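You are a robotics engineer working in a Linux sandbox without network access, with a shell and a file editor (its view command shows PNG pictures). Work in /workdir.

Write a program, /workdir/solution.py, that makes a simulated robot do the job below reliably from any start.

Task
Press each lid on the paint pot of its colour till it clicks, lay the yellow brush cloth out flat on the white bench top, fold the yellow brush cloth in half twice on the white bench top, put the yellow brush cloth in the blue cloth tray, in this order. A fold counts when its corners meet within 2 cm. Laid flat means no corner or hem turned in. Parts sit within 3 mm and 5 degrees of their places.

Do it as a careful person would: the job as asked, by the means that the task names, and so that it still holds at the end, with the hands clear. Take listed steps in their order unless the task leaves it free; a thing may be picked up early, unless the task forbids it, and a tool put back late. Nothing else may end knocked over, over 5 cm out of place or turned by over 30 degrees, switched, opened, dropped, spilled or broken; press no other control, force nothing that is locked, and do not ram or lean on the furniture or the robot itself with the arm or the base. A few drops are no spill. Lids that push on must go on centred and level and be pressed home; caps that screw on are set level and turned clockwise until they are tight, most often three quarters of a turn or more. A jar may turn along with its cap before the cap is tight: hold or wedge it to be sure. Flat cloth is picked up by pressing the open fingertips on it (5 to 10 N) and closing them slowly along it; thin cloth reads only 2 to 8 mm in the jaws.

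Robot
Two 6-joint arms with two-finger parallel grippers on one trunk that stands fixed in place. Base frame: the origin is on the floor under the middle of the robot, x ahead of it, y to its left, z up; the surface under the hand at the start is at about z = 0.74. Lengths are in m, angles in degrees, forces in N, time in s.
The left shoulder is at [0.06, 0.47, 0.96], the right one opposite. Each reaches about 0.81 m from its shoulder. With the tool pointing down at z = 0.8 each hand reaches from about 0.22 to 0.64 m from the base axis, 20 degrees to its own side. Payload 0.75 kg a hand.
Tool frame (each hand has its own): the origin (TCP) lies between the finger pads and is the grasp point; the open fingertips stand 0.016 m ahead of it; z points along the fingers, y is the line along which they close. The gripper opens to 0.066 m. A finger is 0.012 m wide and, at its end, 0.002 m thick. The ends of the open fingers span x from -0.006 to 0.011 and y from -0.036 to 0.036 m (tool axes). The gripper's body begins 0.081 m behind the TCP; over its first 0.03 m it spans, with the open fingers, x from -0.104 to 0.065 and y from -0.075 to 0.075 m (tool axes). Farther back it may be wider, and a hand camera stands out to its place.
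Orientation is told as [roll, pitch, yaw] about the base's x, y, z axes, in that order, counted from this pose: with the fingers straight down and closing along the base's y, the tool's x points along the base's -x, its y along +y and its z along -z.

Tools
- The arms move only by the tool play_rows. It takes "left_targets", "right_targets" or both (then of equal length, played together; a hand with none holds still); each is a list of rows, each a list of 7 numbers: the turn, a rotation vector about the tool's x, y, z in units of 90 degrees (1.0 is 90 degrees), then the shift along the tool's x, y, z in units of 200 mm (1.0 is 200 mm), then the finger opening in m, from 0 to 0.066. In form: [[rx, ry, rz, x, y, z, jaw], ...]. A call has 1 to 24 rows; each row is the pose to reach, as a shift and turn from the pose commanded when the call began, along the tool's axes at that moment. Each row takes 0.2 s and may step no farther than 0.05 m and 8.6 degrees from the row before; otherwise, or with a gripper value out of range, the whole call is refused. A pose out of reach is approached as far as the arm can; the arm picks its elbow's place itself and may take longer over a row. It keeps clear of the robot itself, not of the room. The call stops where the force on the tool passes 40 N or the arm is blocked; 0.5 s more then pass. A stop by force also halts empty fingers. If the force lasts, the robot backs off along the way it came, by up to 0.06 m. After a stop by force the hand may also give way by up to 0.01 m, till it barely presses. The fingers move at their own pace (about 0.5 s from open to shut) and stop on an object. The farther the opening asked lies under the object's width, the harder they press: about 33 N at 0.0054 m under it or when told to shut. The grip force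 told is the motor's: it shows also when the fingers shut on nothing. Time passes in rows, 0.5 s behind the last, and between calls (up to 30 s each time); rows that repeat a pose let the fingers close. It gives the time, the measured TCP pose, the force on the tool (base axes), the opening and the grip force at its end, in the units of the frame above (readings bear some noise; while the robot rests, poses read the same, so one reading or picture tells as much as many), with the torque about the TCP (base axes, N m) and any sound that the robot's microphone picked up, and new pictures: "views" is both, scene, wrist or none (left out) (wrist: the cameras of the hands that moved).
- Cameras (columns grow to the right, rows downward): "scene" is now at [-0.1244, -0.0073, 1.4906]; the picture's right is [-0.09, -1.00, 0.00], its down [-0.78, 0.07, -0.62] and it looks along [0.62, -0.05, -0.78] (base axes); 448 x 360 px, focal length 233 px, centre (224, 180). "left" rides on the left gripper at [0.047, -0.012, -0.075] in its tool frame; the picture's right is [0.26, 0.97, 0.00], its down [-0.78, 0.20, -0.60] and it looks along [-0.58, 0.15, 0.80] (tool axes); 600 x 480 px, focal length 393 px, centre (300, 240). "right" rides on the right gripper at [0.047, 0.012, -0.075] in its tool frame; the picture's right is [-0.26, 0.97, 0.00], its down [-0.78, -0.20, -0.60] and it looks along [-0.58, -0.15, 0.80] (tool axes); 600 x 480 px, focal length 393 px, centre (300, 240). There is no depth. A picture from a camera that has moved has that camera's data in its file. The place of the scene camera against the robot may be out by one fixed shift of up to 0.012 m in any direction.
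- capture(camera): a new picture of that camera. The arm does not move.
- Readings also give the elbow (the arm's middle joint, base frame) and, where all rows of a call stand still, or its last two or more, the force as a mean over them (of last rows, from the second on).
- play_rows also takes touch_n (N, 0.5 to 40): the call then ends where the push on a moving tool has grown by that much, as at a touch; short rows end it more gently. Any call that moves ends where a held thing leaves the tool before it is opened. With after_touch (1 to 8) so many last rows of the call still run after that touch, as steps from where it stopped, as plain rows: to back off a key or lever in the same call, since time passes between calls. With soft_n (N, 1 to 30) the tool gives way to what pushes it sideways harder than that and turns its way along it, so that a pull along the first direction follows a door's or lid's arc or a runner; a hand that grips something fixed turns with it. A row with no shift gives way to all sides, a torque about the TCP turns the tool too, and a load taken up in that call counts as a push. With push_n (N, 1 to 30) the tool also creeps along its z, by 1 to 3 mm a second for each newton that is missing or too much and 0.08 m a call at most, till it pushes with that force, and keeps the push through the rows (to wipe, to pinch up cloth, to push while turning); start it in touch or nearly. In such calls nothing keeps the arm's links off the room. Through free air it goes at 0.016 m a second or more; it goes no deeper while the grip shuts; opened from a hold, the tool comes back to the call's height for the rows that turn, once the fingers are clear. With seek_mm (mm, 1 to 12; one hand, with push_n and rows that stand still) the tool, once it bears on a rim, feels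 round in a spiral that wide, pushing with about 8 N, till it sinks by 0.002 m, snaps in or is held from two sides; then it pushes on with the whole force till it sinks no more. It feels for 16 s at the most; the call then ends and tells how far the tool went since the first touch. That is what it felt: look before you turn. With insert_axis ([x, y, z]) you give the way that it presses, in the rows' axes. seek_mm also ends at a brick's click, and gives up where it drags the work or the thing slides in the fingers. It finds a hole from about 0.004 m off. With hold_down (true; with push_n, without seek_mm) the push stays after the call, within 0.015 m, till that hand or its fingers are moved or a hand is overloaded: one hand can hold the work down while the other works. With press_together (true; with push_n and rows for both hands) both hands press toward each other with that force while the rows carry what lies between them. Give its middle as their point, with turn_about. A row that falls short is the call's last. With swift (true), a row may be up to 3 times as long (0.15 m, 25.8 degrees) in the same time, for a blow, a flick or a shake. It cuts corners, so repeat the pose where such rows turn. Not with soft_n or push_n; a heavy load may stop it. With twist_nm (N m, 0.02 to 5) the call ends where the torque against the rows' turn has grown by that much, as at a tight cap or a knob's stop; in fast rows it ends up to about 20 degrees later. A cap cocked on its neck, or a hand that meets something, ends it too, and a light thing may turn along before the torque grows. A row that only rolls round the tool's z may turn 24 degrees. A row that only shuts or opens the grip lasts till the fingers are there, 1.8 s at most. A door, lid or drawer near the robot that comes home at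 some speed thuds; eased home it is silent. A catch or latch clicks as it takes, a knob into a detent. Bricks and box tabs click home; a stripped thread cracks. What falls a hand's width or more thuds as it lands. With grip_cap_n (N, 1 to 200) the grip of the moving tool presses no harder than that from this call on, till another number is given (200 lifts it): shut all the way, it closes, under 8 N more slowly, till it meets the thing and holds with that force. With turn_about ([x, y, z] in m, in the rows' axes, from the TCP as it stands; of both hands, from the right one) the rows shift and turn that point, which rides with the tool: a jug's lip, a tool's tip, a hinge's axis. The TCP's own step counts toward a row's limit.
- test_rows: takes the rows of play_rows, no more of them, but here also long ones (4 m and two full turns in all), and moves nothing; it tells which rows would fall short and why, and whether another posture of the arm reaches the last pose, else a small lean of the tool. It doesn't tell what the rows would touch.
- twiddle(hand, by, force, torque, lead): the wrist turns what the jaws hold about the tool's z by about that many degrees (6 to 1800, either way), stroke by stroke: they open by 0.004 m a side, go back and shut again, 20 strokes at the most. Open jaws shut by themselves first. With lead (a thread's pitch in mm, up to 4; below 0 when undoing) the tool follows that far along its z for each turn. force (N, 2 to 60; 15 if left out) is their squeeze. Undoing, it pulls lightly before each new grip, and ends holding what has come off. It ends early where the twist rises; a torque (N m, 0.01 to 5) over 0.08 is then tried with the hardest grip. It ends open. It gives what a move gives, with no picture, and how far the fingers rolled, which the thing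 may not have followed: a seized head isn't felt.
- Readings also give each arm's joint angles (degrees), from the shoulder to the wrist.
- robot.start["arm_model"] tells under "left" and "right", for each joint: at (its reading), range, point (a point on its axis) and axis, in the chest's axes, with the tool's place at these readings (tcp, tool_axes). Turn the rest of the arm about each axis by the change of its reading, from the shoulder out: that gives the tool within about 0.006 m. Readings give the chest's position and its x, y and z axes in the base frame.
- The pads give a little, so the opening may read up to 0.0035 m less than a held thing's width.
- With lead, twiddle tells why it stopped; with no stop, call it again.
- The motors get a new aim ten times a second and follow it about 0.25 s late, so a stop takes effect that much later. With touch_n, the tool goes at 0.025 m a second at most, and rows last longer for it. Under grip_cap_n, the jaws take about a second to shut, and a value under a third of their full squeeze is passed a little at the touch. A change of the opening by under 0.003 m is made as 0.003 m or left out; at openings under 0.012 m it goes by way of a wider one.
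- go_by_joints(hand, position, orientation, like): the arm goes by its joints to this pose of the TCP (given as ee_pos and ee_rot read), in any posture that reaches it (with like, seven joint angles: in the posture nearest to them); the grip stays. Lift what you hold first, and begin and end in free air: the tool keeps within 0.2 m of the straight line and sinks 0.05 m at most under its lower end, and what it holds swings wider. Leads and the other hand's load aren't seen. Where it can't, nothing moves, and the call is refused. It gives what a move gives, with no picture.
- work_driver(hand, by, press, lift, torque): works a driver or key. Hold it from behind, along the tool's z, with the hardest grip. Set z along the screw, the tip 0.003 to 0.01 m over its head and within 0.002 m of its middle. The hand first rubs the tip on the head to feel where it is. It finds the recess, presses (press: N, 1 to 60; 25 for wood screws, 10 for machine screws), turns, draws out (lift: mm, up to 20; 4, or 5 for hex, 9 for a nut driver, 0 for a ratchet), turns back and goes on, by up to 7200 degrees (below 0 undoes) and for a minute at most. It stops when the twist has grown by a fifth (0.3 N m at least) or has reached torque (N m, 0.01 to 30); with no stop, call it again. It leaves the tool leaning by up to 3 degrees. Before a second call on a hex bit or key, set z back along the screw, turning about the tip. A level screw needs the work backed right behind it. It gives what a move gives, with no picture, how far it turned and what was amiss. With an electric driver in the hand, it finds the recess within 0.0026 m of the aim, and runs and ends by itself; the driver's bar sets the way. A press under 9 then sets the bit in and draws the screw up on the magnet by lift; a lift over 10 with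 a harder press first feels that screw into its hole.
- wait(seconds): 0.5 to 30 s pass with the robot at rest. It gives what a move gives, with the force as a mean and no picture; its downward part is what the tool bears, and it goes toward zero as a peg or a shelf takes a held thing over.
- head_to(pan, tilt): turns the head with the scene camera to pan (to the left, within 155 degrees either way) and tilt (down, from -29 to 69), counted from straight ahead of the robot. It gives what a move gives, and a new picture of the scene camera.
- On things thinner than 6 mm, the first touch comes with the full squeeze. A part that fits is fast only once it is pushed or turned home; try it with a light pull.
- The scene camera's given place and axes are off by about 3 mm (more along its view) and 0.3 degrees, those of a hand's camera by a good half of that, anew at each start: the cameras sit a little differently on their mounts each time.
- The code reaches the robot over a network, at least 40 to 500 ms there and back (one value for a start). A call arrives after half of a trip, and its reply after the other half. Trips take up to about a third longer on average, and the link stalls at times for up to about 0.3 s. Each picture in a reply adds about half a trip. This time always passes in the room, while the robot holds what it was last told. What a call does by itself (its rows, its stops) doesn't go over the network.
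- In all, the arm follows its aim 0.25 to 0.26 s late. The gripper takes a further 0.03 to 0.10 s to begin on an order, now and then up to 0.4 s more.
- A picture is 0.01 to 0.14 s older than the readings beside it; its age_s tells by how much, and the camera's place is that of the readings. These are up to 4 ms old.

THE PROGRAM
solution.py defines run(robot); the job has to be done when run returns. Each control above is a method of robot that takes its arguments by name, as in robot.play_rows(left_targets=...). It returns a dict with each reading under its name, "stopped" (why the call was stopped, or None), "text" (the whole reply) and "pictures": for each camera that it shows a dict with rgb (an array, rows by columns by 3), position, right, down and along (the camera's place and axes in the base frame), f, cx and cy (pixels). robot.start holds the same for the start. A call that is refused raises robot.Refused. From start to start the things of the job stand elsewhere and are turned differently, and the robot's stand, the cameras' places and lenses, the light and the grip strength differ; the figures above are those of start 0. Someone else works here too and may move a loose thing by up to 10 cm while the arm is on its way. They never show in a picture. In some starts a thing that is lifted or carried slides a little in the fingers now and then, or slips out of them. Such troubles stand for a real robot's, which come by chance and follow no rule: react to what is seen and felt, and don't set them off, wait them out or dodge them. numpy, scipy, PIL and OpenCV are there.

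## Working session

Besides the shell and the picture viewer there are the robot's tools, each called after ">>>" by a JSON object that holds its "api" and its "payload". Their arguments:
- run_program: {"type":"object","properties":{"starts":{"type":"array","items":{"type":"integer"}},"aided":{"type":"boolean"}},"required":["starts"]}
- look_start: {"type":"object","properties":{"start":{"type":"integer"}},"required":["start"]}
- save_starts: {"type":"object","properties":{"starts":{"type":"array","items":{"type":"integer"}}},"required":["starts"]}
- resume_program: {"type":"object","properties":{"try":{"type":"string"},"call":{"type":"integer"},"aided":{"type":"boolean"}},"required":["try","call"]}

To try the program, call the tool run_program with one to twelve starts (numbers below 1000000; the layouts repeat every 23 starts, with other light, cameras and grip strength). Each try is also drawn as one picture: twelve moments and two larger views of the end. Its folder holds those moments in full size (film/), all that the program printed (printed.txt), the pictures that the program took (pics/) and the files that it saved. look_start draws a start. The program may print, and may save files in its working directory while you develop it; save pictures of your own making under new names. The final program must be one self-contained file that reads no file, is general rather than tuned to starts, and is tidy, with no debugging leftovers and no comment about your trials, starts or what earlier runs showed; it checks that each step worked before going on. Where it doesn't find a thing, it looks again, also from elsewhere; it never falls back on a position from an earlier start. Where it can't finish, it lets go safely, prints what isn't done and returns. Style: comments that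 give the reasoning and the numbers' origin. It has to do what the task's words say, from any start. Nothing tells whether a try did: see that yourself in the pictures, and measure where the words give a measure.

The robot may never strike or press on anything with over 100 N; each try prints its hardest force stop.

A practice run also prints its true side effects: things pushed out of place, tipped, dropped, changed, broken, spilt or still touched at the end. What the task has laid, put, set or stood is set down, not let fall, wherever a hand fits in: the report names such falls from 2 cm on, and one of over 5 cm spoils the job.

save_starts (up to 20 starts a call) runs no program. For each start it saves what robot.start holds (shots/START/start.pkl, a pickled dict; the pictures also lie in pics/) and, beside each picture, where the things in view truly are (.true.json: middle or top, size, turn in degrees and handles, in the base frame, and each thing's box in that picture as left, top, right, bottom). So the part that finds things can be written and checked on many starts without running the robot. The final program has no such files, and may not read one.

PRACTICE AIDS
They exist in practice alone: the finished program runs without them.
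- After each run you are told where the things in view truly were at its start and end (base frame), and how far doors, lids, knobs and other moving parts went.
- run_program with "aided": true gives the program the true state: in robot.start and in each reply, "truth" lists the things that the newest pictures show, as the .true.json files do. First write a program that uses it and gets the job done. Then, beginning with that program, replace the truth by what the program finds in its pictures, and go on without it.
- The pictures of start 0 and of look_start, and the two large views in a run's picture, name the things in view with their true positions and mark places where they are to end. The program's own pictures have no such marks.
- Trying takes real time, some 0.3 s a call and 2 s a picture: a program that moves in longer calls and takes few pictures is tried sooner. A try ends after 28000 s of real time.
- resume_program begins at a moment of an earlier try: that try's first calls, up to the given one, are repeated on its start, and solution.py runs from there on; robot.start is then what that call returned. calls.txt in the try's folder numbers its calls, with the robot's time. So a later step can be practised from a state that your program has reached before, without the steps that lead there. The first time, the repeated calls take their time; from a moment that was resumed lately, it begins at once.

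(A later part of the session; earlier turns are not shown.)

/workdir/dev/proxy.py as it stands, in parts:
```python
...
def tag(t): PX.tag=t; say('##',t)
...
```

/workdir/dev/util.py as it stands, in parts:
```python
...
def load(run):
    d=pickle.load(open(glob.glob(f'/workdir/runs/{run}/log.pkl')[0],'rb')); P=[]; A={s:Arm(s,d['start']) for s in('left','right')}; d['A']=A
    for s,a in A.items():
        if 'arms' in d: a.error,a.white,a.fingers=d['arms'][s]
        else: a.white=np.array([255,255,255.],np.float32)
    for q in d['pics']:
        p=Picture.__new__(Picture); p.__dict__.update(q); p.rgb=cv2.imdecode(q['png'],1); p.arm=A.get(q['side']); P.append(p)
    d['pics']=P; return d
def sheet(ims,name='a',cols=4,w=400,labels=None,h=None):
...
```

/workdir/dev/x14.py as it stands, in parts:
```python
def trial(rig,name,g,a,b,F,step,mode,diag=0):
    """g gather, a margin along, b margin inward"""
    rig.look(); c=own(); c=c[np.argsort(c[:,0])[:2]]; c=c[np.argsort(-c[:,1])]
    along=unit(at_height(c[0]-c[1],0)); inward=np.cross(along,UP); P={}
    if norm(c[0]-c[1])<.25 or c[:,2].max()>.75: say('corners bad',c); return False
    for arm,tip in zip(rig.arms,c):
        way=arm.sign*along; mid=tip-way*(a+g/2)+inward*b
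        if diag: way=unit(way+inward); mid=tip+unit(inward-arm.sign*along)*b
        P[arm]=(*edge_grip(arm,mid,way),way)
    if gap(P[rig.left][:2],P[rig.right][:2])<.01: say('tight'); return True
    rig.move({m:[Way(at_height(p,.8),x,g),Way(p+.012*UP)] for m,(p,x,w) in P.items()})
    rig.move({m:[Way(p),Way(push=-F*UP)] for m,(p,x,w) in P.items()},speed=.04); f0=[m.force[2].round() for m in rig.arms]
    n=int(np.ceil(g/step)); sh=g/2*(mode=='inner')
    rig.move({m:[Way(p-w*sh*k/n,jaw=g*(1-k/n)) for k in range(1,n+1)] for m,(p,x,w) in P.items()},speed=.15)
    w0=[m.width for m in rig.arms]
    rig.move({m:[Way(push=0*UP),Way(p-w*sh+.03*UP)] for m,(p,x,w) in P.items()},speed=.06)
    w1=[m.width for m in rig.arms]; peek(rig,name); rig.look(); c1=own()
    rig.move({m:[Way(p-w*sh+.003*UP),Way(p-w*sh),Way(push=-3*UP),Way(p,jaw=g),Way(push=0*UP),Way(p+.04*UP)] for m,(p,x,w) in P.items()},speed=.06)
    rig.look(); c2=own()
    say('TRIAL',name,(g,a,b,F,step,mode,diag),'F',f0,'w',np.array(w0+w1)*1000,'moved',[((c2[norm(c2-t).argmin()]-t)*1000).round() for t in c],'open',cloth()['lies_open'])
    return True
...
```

View /workdir/dev/a.png

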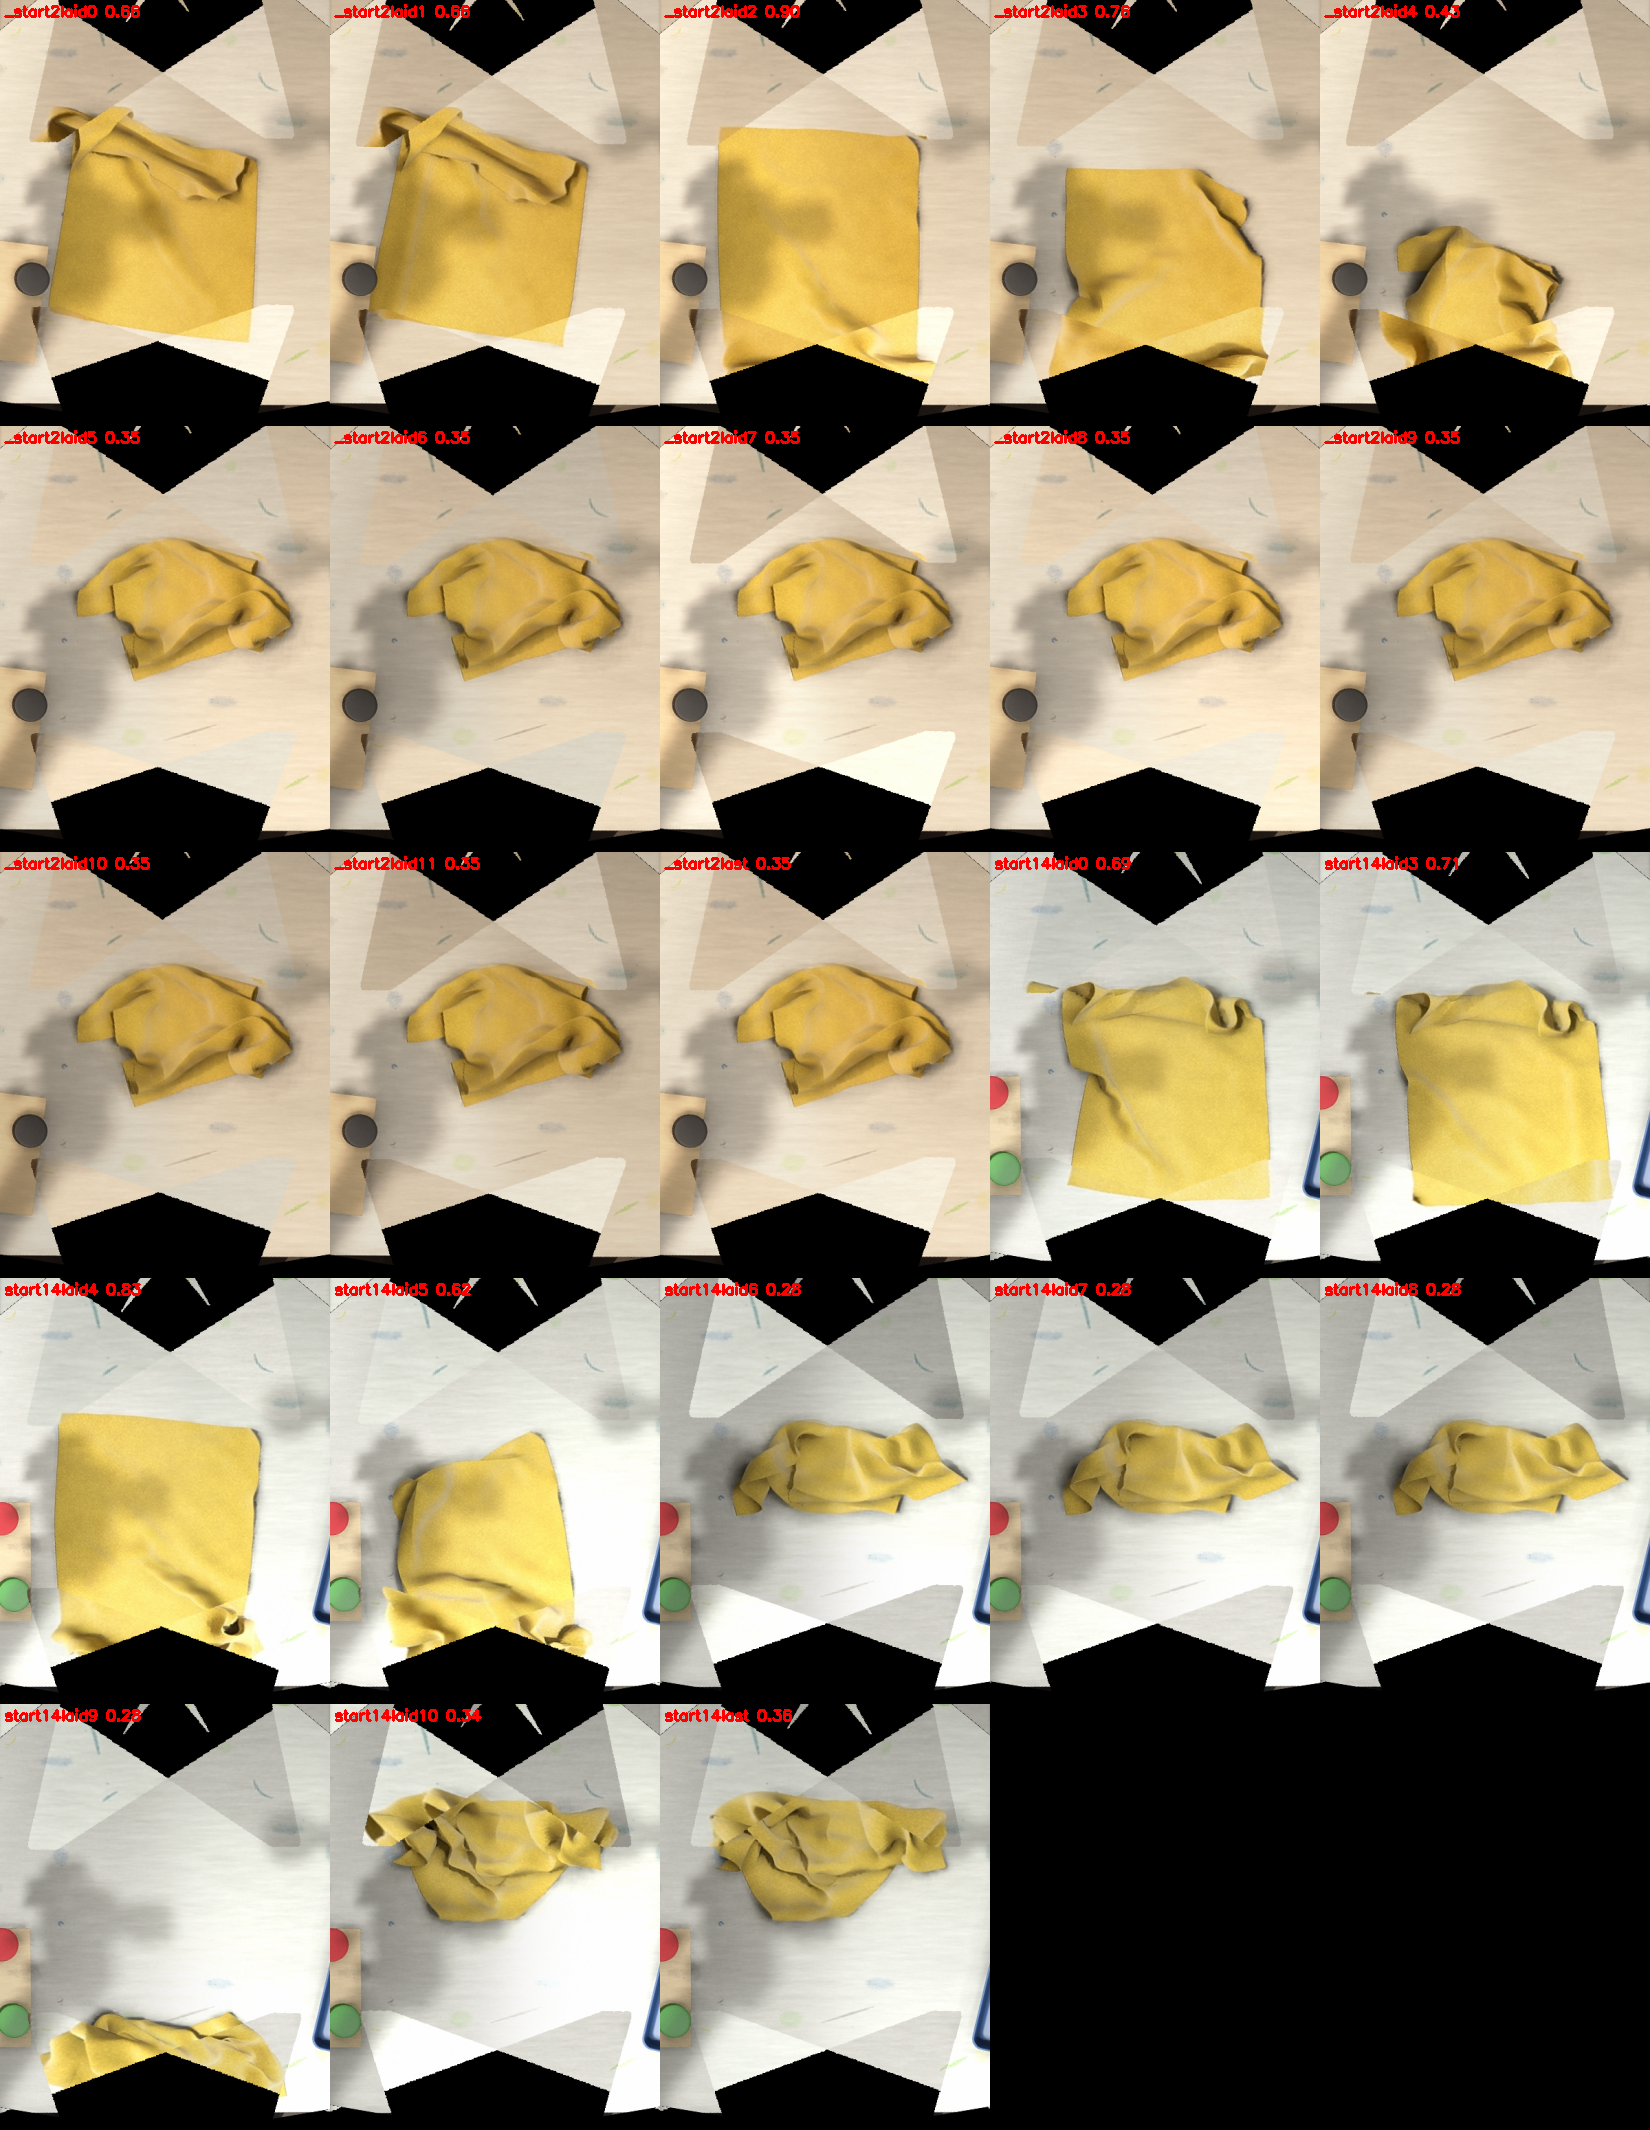

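```bash
cd /workdir
cd dev; cat lay.py | head -30; python3 - <<'E'
import json,numpy as np,cv2
ims=[]
def rect(c,s,yaw):
    a=np.radians(yaw); R=np.array([[np.cos(a),-np.sin(a)],[np.sin(a),np.cos(a)]])
    return np.array(c[:2])+np.array([[1,1],[1,-1],[-1,-1],[-1,1]])*np.array(s[:2])/2@R.T
for k in range(23):
    T={}
    for cam in('left','right','scene'):
        for t in json.load(open(f'../shots/{k}/pics/000_{cam}.true.json'))['things']: T[t['name']]=t
    im=np.full((300,440,3),255,np.uint8)
    px=lambda p:np.round(np.c_[(.5-p[:,1])*350,(.95-p[:,0])*350]).astype(np.int32)
    R={}
    for n,col in(('white bench top',(200,200,200)),('paint pot board',(100,160,200)),('paint pot strip',(0,0,200)),('cloth tray',(200,80,0))):
        t=T[n]; R[n]=rect(t.get('centre',t.get('top')),t['size'],t['yaw']); cv2.polylines(im,[px(R[n])],1,col,2)
    cv2.polylines(im,[px(np.array(T['yellow brush cloth']['corners']))],1,(0,200,220),2)
    for x in(.25,.64): cv2.line(im,tuple(px(np.array([[x,.07]]))[0]),tuple(px(np.array([[x,-.23]]))[0]),(0,160,0),1)
    cv2.putText(im,str(k),(5,20),0,.7,(0,0,0),2); ims.append(im)
    print(k,'edge %.3f yaw %.0f'%(np.sort(R['white bench top'][:,0])[:2].mean(),T['white bench top']['yaw']),'board %.3f strip %.3f tray %.3f'%(R['paint pot board'][:,1].min(),R['paint pot strip'][:,1].min(),R['cloth tray'][:,1].max()),'trayc',T['cloth tray']['top'][:2],T['cloth tray']['yaw'],[n for n in T if 'pot' not in n and 'cloth' not in n and 'bench' not in n])
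ims.append(ims[0]*0)
cv2.imwrite('a.png',np.vstack([np.hstack(ims[i:i+4]) for i in range(0,24,4)]))
E
```

```text
import json,glob,numpy as np,cv2
from util import sheet
ims=[]
def P(p): return (int((0.55-p[1])*300),int((1.0-p[0])*300))
def rect(im,c,s,yaw,col):
    a=np.radians(yaw); u=np.array([np.cos(a),np.sin(a)]); v=np.array([-u[1],u[0]])
    pts=[np.array(c[:2])+i*u*s[0]/2+j*v*s[1]/2 for i,j in((1,1),(1,-1),(-1,-1),(-1,1))]
    cv2.fillPoly(im,[np.array([P(p) for p in pts])],col)
for k in range(23):
    T={}
    for f in glob.glob(f'/workdir/shots/{k}/pics/*.true.json'):
        for t in json.load(open(f))['things']: T[t['name']]=t
    im=np.full((260,390,3),128,np.uint8)
    t=T['white bench top']; rect(im,t['top'],t['size'],t['yaw'],(255,255,255))
    t=T['paint pot board']; rect(im,t['centre'],t['size'],t['yaw'],(210,180,130))
    t=T['paint pot strip']; rect(im,t['centre'],t['size'],t['yaw'],(200,60,60))
    t=T['cloth tray']; rect(im,t['top'],t['size'],t['yaw'],(60,90,220))
    t=T['yellow brush cloth']; cv2.fillPoly(im,[np.array([P(p) for p in t['corners']])],(240,220,0))
    for s in(1,-1):
        for r in(.598,.69): cv2.circle(im,P((0.06,0.47*s)),int(r*300),(0,150,0),1)
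    ims.append(im)
    b=T['white bench top']; print(k,b['top'],b['yaw'],T['cloth tray']['top'][:2],T['cloth tray']['yaw'],[n for n in T if 'lid' not in n and n not in('white bench top','paint pot board','paint pot strip','cloth tray','yellow brush cloth')])
sheet(ims,'a',5,330)
0 edge 0.210 yaw -90 board 0.101 strip 0.264 tray -0.284 trayc [0.457, -0.447] -116.0 []
1 edge 0.210 yaw -90 board 0.110 strip 0.128 tray -0.242 trayc [0.461, -0.383] -103.0 []
2 edge 0.210 yaw -90 board 0.096 strip 0.227 tray -0.368 trayc [0.418, -0.507] -78.0 []
3 edge 0.210 yaw -90 board 0.073 strip -0.002 tray -0.242 trayc [0.431, -0.383] -103.0 []
4 edge 0.210 yaw -90 board 0.097 strip 0.192 tray -0.225 trayc [0.448, -0.339] -89.0 []
5 edge 0.210 yaw -90 board 0.099 strip 0.117 tray -0.324 trayc [0.449, -0.436] -90.0 []
6 edge 0.210 yaw -90 board 0.106 strip 0.125 tray -0.312 trayc [0.447, -0.472] -66.0 []
7 edge 0.210 yaw -90 board 0.108 strip 0.063 tray -0.353 trayc [0.453, -0.508] -111.0 []
8 edge 0.210 yaw -90 board 0.103 strip 0.165 tray -0.201 trayc [0.435, -0.346] -75.0 []
9 edge 0.210 yaw -90 board 0.130 strip 0.216 tray -0.290 trayc [0.421, -0.414] -85.0 []
10 edge 0.210 yaw -90 board 0.093 strip 0.016 tray -0.252 trayc [0.432, -0.369] -92.0 []
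11 edge 0.210 yaw -90 board 0.096 strip 0.139 tray -0.306 trayc [0.461, -0.425] -93.0 []
12 edge 0.210 yaw -90 board 0.114 strip 0.220 tray -0.265 trayc [0.441, -0.393] -83.0 []
13 edge 0.210 yaw -90 board 0.078 strip 0.024 tray -0.304 trayc [0.452, -0.467] -64.0 []
14 edge 0.210 yaw -90 board 0.116 strip 0.233 tray -0.301 trayc [0.419, -0.444] -104.0 []
15 edge 0.210 yaw -90 board 0.104 strip 0.214 tray -0.269 trayc [0.428, -0.404] -100.0 []
16 edge 0.210 yaw -90 board 0.105 strip 0.098 tray -0.362 trayc [0.439, -0.505] -104.0 []
17 edge 0.210 yaw -90 board 0.108 strip 0.064 tray -0.276 trayc [0.418, -0.404] -83.0 []
18 edge 0.210 yaw -90 board 0.098 strip 0.067 tray -0.332 trayc [0.451, -0.487] -69.0 []
19 edge 0.210 yaw -90 board 0.106 strip 0.053 tray -0.283 trayc [0.448, -0.418] -80.0 []
20 edge 0.210 yaw -90 board 0.170 strip 0.190 tray -0.178 trayc [0.447, -0.302] -85.0 []
21 edge 0.210 yaw -90 board 0.111 strip -0.000 tray -0.298 trayc [0.454, -0.452] -70.0 []
22 edge 0.210 yaw -90 board 0.110 strip 0.116 tray -0.320 trayc [0.421, -0.439] -93.0 []
```

View /workdir/dev/a.png

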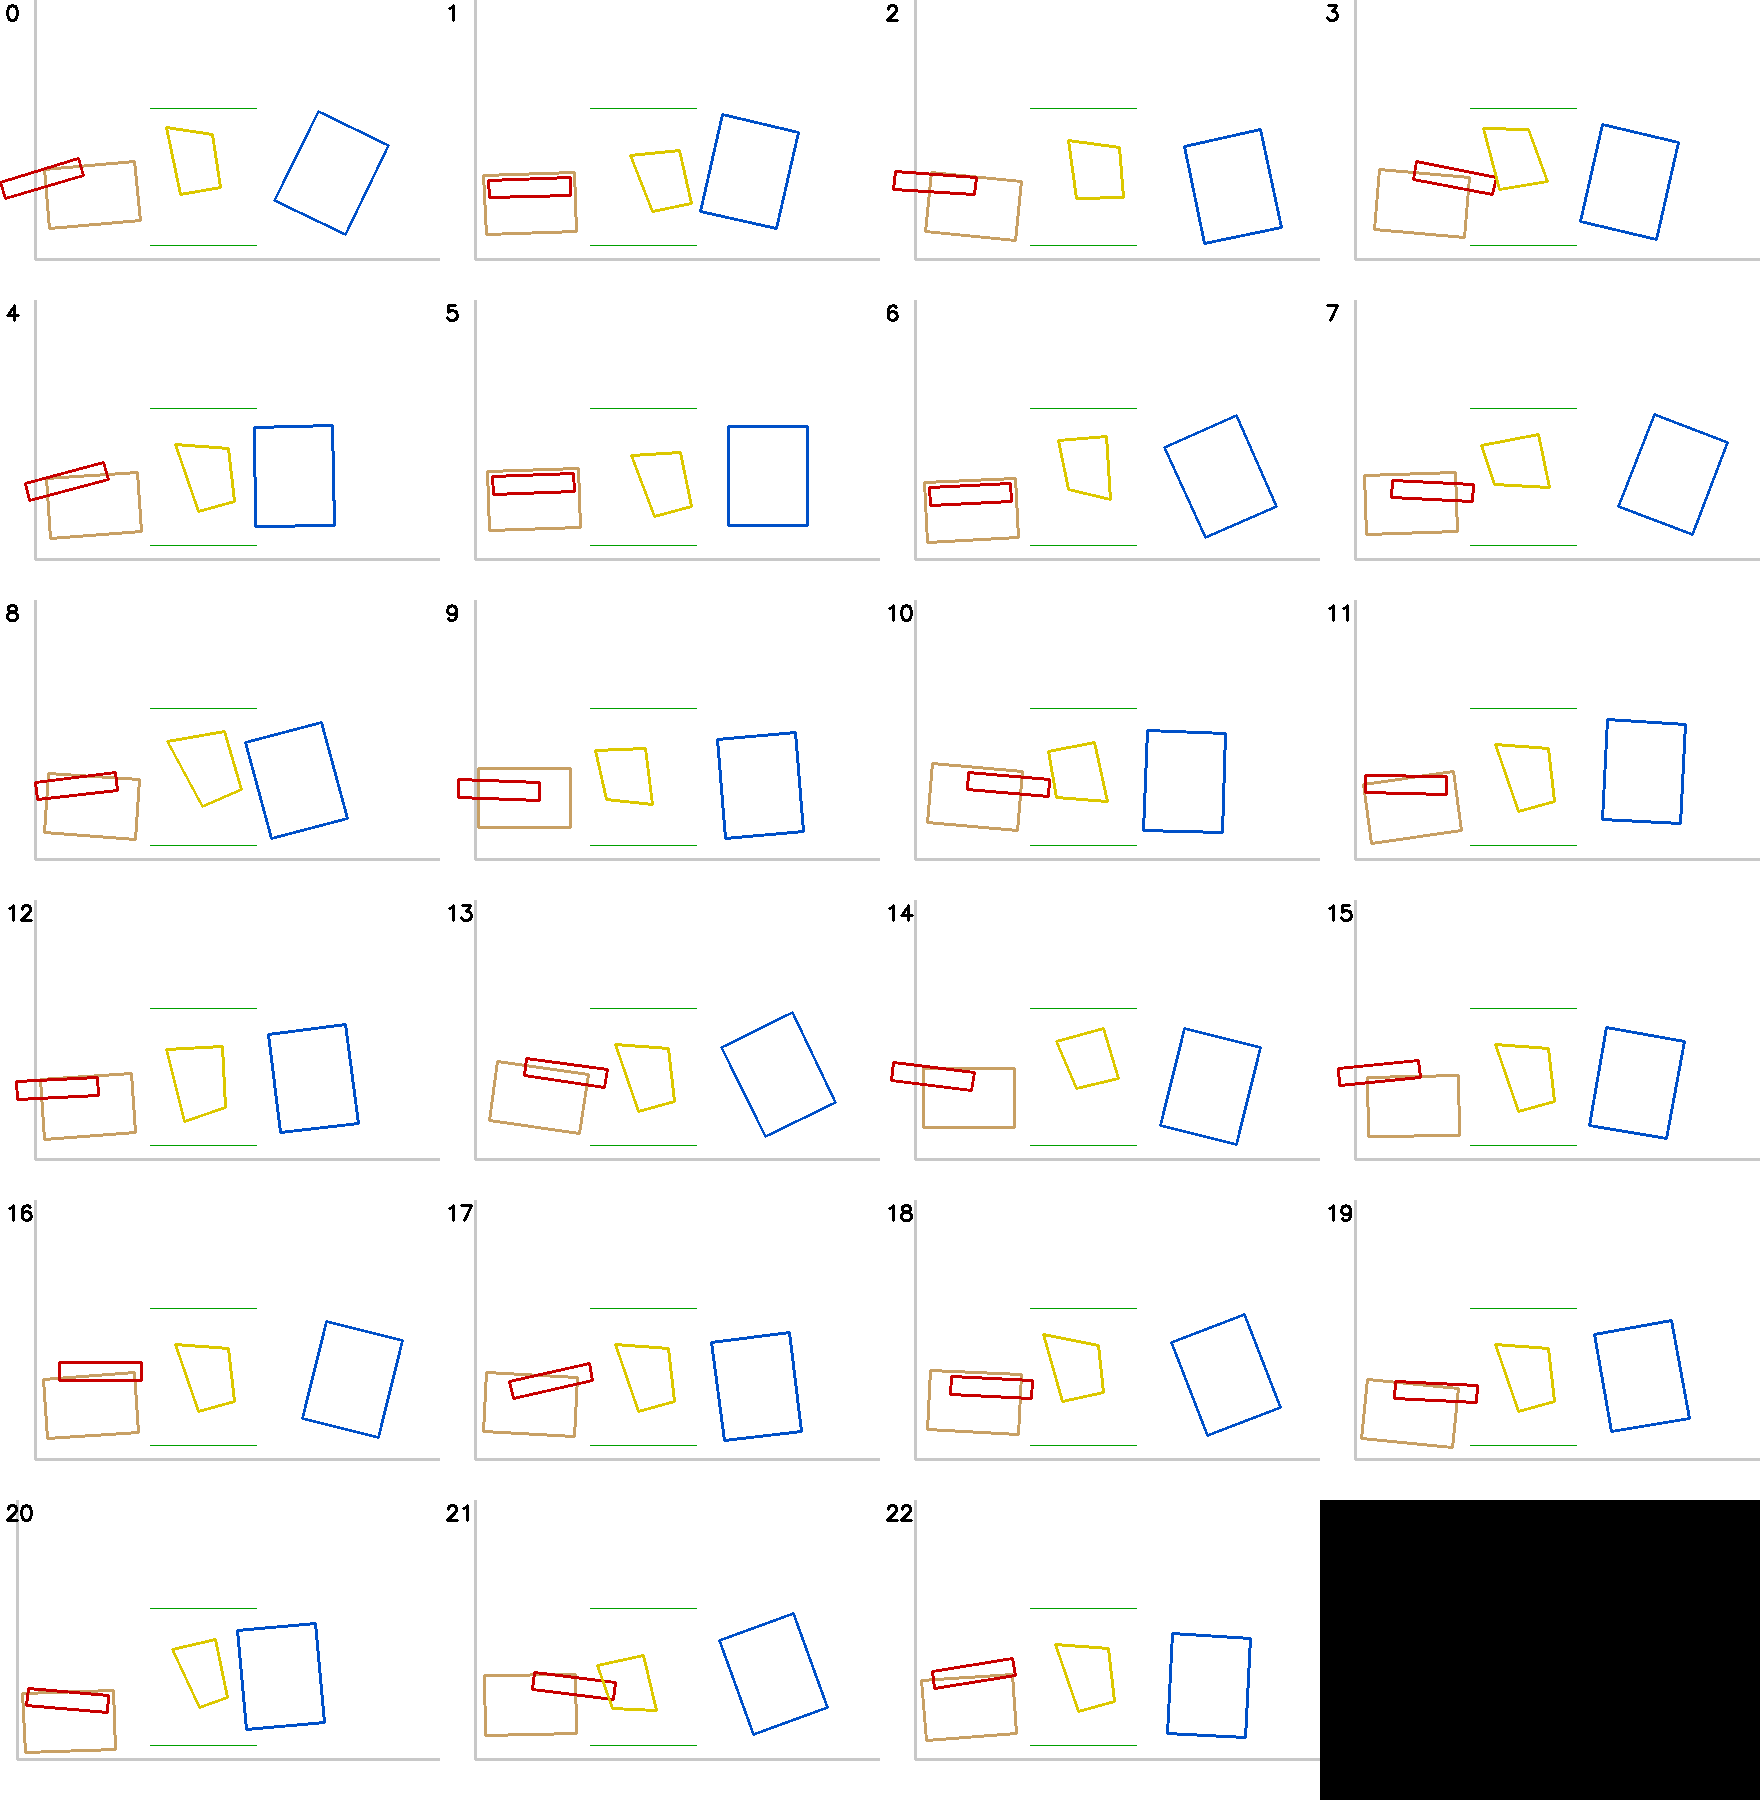

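```bash
cd /workdir/dev; python3 - <<'E'
from util import *
import os
ims=[];lab=[]
for r in sorted(glob.glob('../runs/02[123]_*')):
    r=os.path.basename(r); d=load(r); P=d['pics']
    for i,p in enumerate(P):
        if p.tag=='diag' and p.side=='scene' and P[i-1].tag=='diag' and P[i-1].side=='scene':
            nxt=[q for q in P[i:] if q.side=='scene' and q.tag.startswith(('laid','flat','turn'))]
            ims.append(p.rgb[110:260,130:330]); lab.append(r[1:].replace('start','')+(' %.2f'%nxt[0].truth['yellow brush cloth']['lies_open'] if nxt else ''))
print(len(ims)); sheet(ims,'a',5,330,lab)
E
```

```text
0Traceback (most recent call last):
  File "<stdin>", line 10, in <module>
  File "/workdir/dev/util.py", line 15, in sheet
    T=[]; h=h or int(w*ims[0].shape[0]/ims[0].shape[1])
                       ~~~^^^
IndexError: list index out of range
```

View /workdir/dev/a.png

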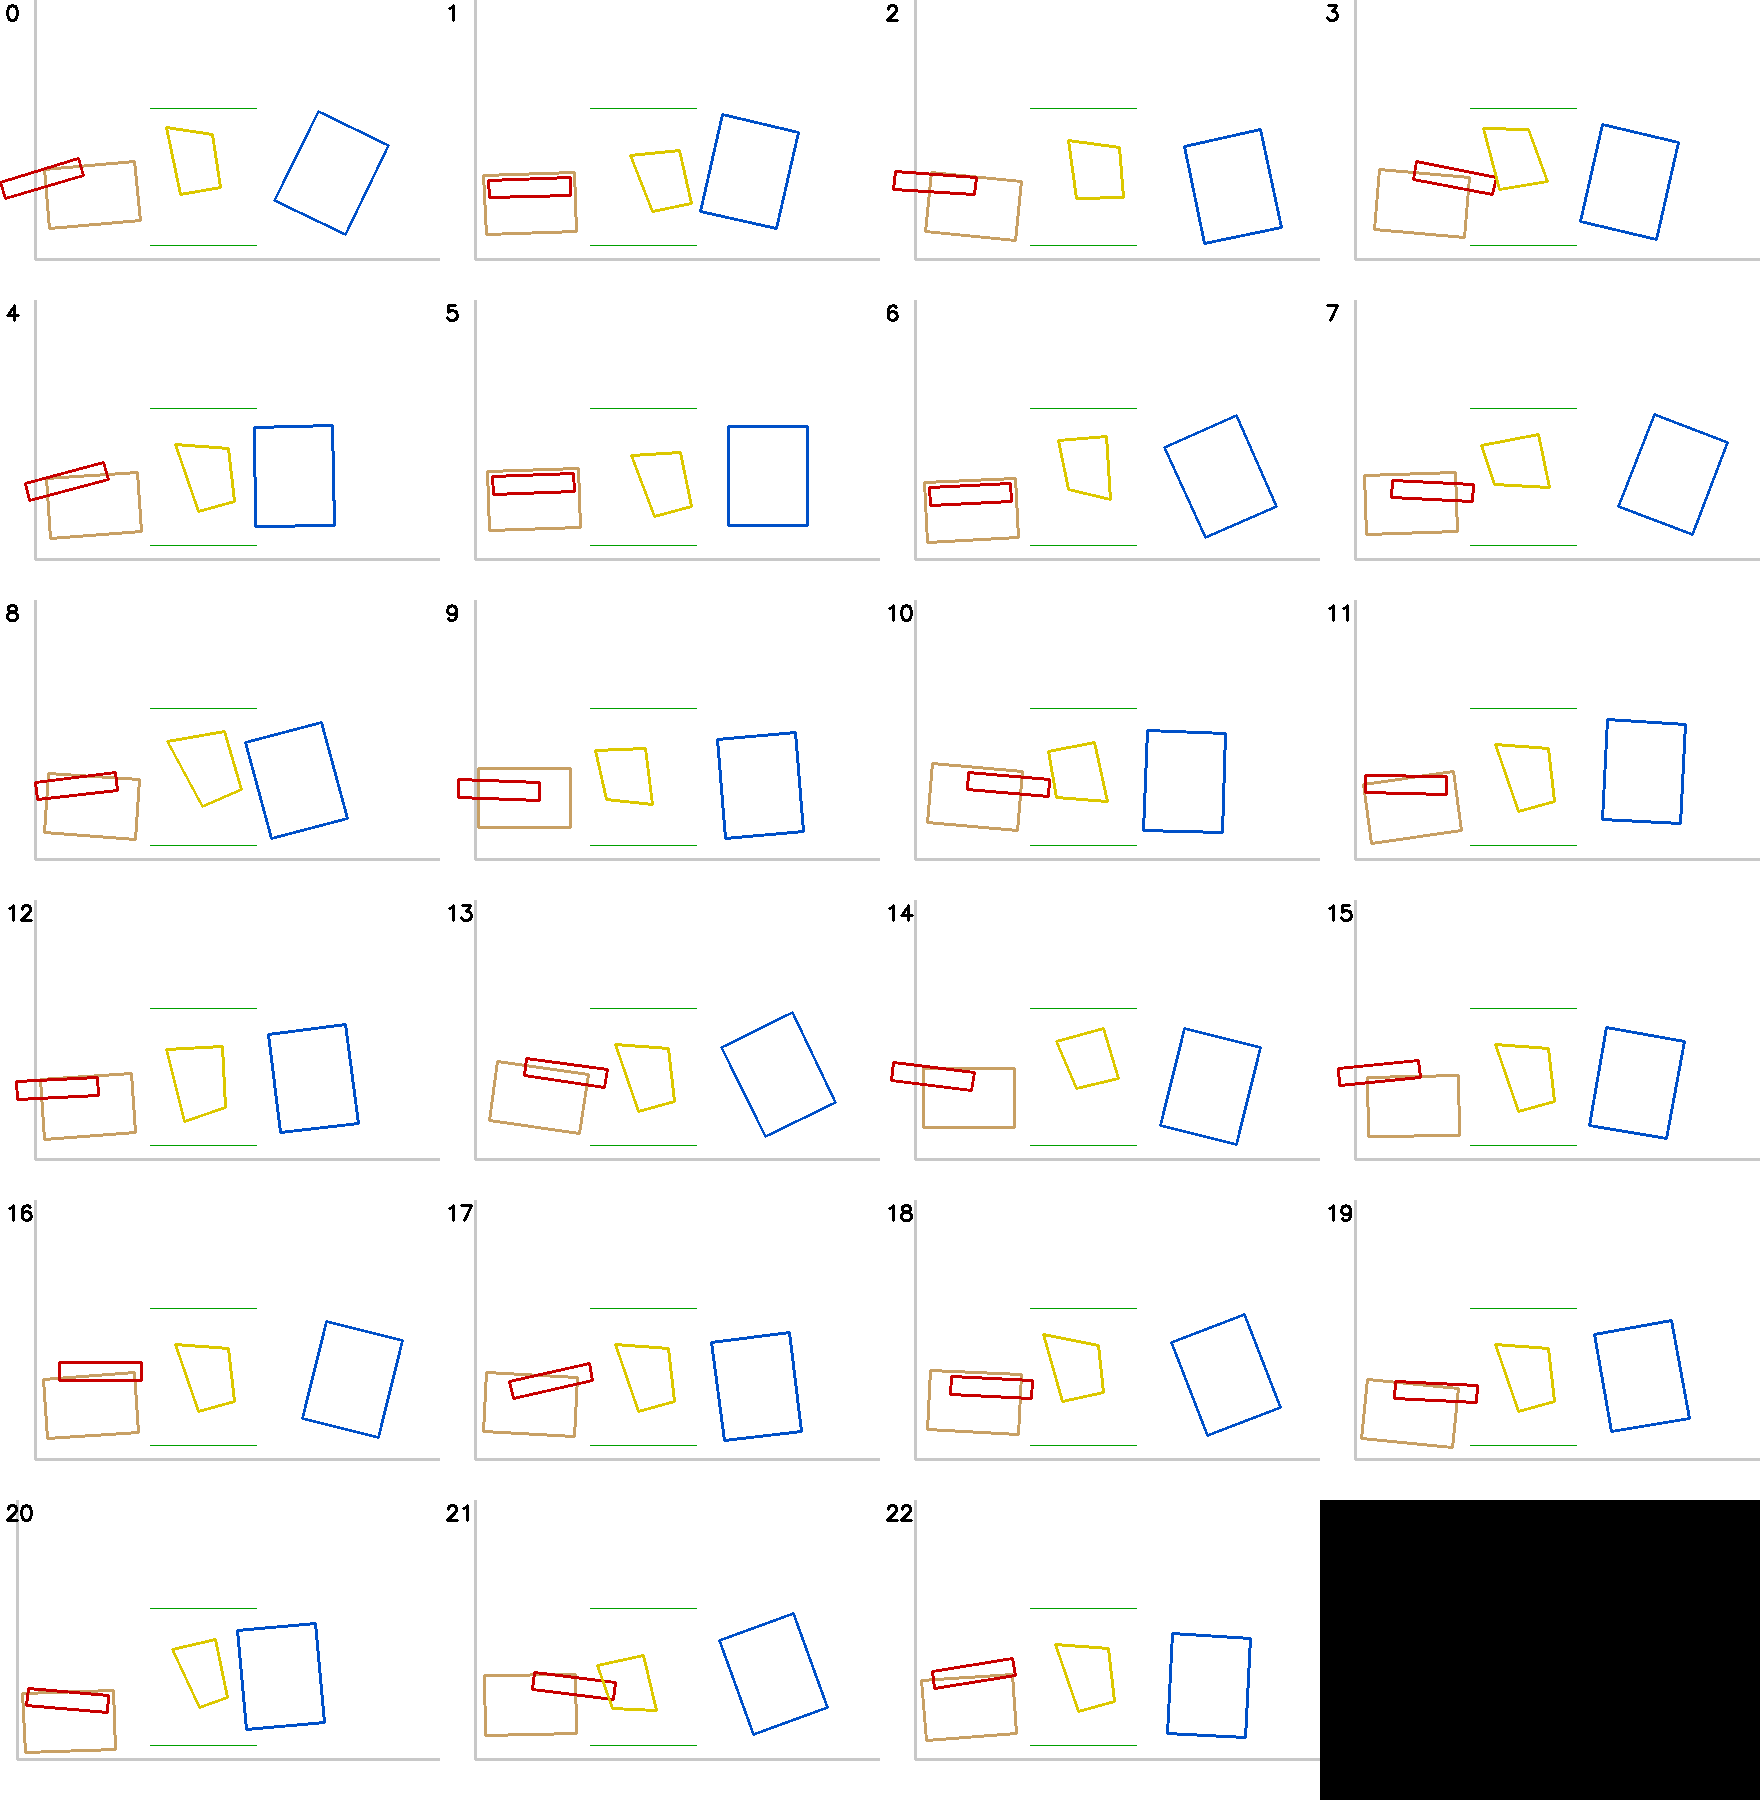

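```bash
cd /workdir/dev; rm a.png; python3 - <<'E'
from util import *
import os
ims=[];lab=[]
for r in sorted(glob.glob('../runs/02[123]_*')):
    r=os.path.basename(r); d=load(r); P=d['pics']
    for i,p in enumerate(P):
        t=p.truth.get('yellow brush cloth')
        if p.side=='scene' and t and 'short' in p.tag and (P[i-1].tag!=p.tag):
            nxt=[q for q in P[i:] if q.side=='scene' and q.tag.startswith(('laid','flat','turn'))]
            ims.append(p.rgb[110:260,130:330]); lab.append(r[1:].replace('start','')+(' %.2f'%nxt[0].truth['yellow brush cloth']['lies_open'] if nxt else ''))
print(len(ims), sorted({p.tag for p in P})); sheet(ims,'a',5,300,lab)
E
```

```text
11 ['diag', 'hold_short_side', 'laid0', 'laid1', 'laid2', 'laid3', 'laid4', 'laid5', 'last', 'pinchD', 'pinchF', 'pinchI', 'pinchM', 'pinched', 'prerel', 'start', 'take_tail']
```

View /workdir/dev/a.png

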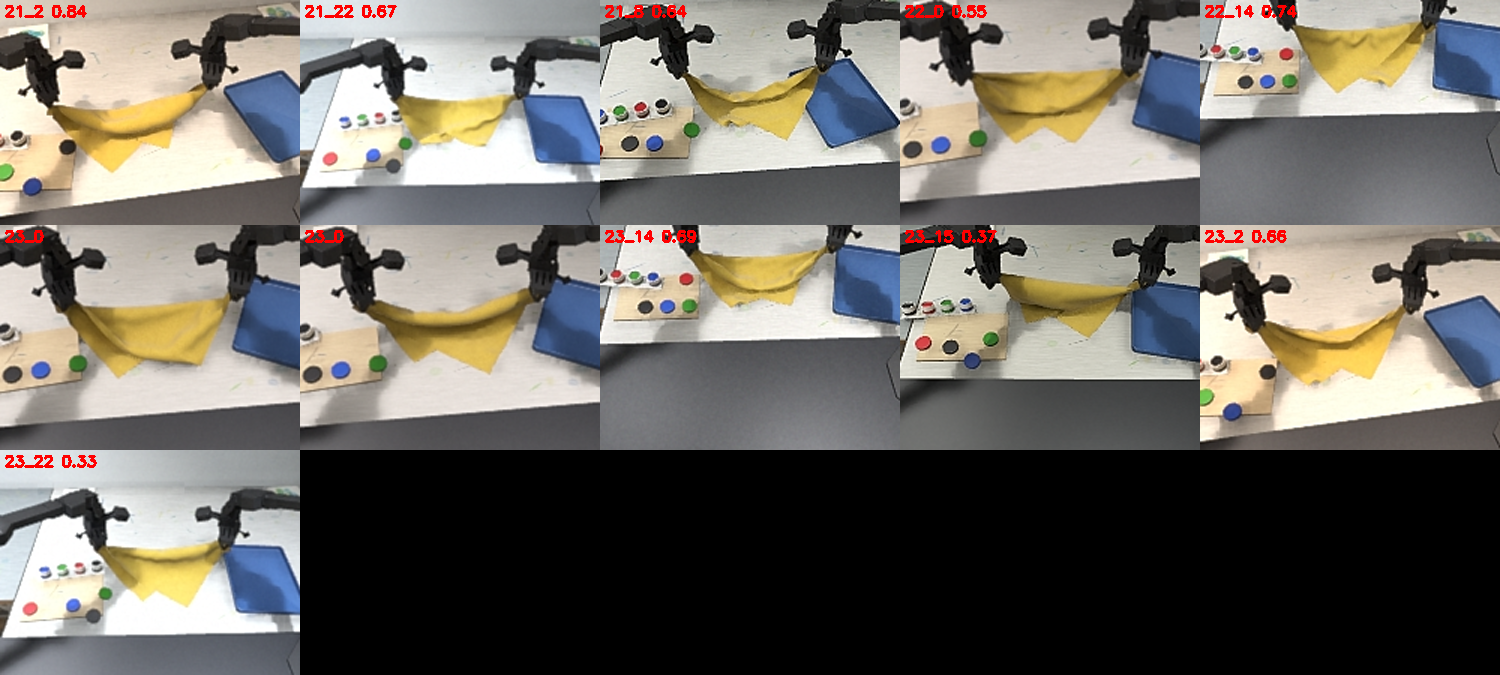

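```bash
cd /workdir/dev; rm a.png; python3 - <<'E'
from util import *
import os
ims=[];lab=[]
for r in ['021_start8','022_start0','023_start15','023_start22','023_start0']:
    d=load(r); P=d['pics']
    i=[i for i,p in enumerate(P) if p.tag=='hold_short_side' and p.side!='scene']
    j=[i for i,p in enumerate(P) if p.tag=='pinched']
    k=[i for i,p in enumerate(P) if p.tag.startswith(('laid','flat','turn')) and p.side=='scene']
    sel=[i[0],i[-1]]+(j[-1:] or [i[-1]])+([k[0]-1,k[0]] if k else [i[1],i[2]])
    for s in sel:
        p=P[s]; ims.append(p.rgb[100:260,130:330] if p.side=='scene' else p.rgb); lab.append(r[1:].replace('start','')+' %d '%p.n+p.tag[:6])
sheet(ims,'a',5,300,lab)
E
for r in 021_start8 022_start0 023_start15 023_start22; do ./lg $r 'pinched own' 300 | sed -E 's/own \[\[.*\]\] open/open/'; done
```

```text
[150 300/647] pinched open 0.41 top 0.867 w [0.0022, 0.0016] d [[0.196 0.16 0.342 0.023], [0.026 0.298 0.45 0.21 ]]
[85 188/393] pinched open 0.4 top 0.883 w [0.0011, 0.0014] d [[0.42 0.177 0.04 0.289], [0.332 0.032 0.149 0.158]]
[220 465/958] pinched open 0.35 top 0.87 w [0.0018, 0.001] d [[0.038 0.313 0.193 0.192], [0.214 0.448 0.35 0.03 ]]
[157 337/685] pinched open 0.48 top 0.873 w [0.0026, 0.0017] d [[0.15 0.248 0.029 0.267], [0.225 0.427 0.292 0.032]]
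```

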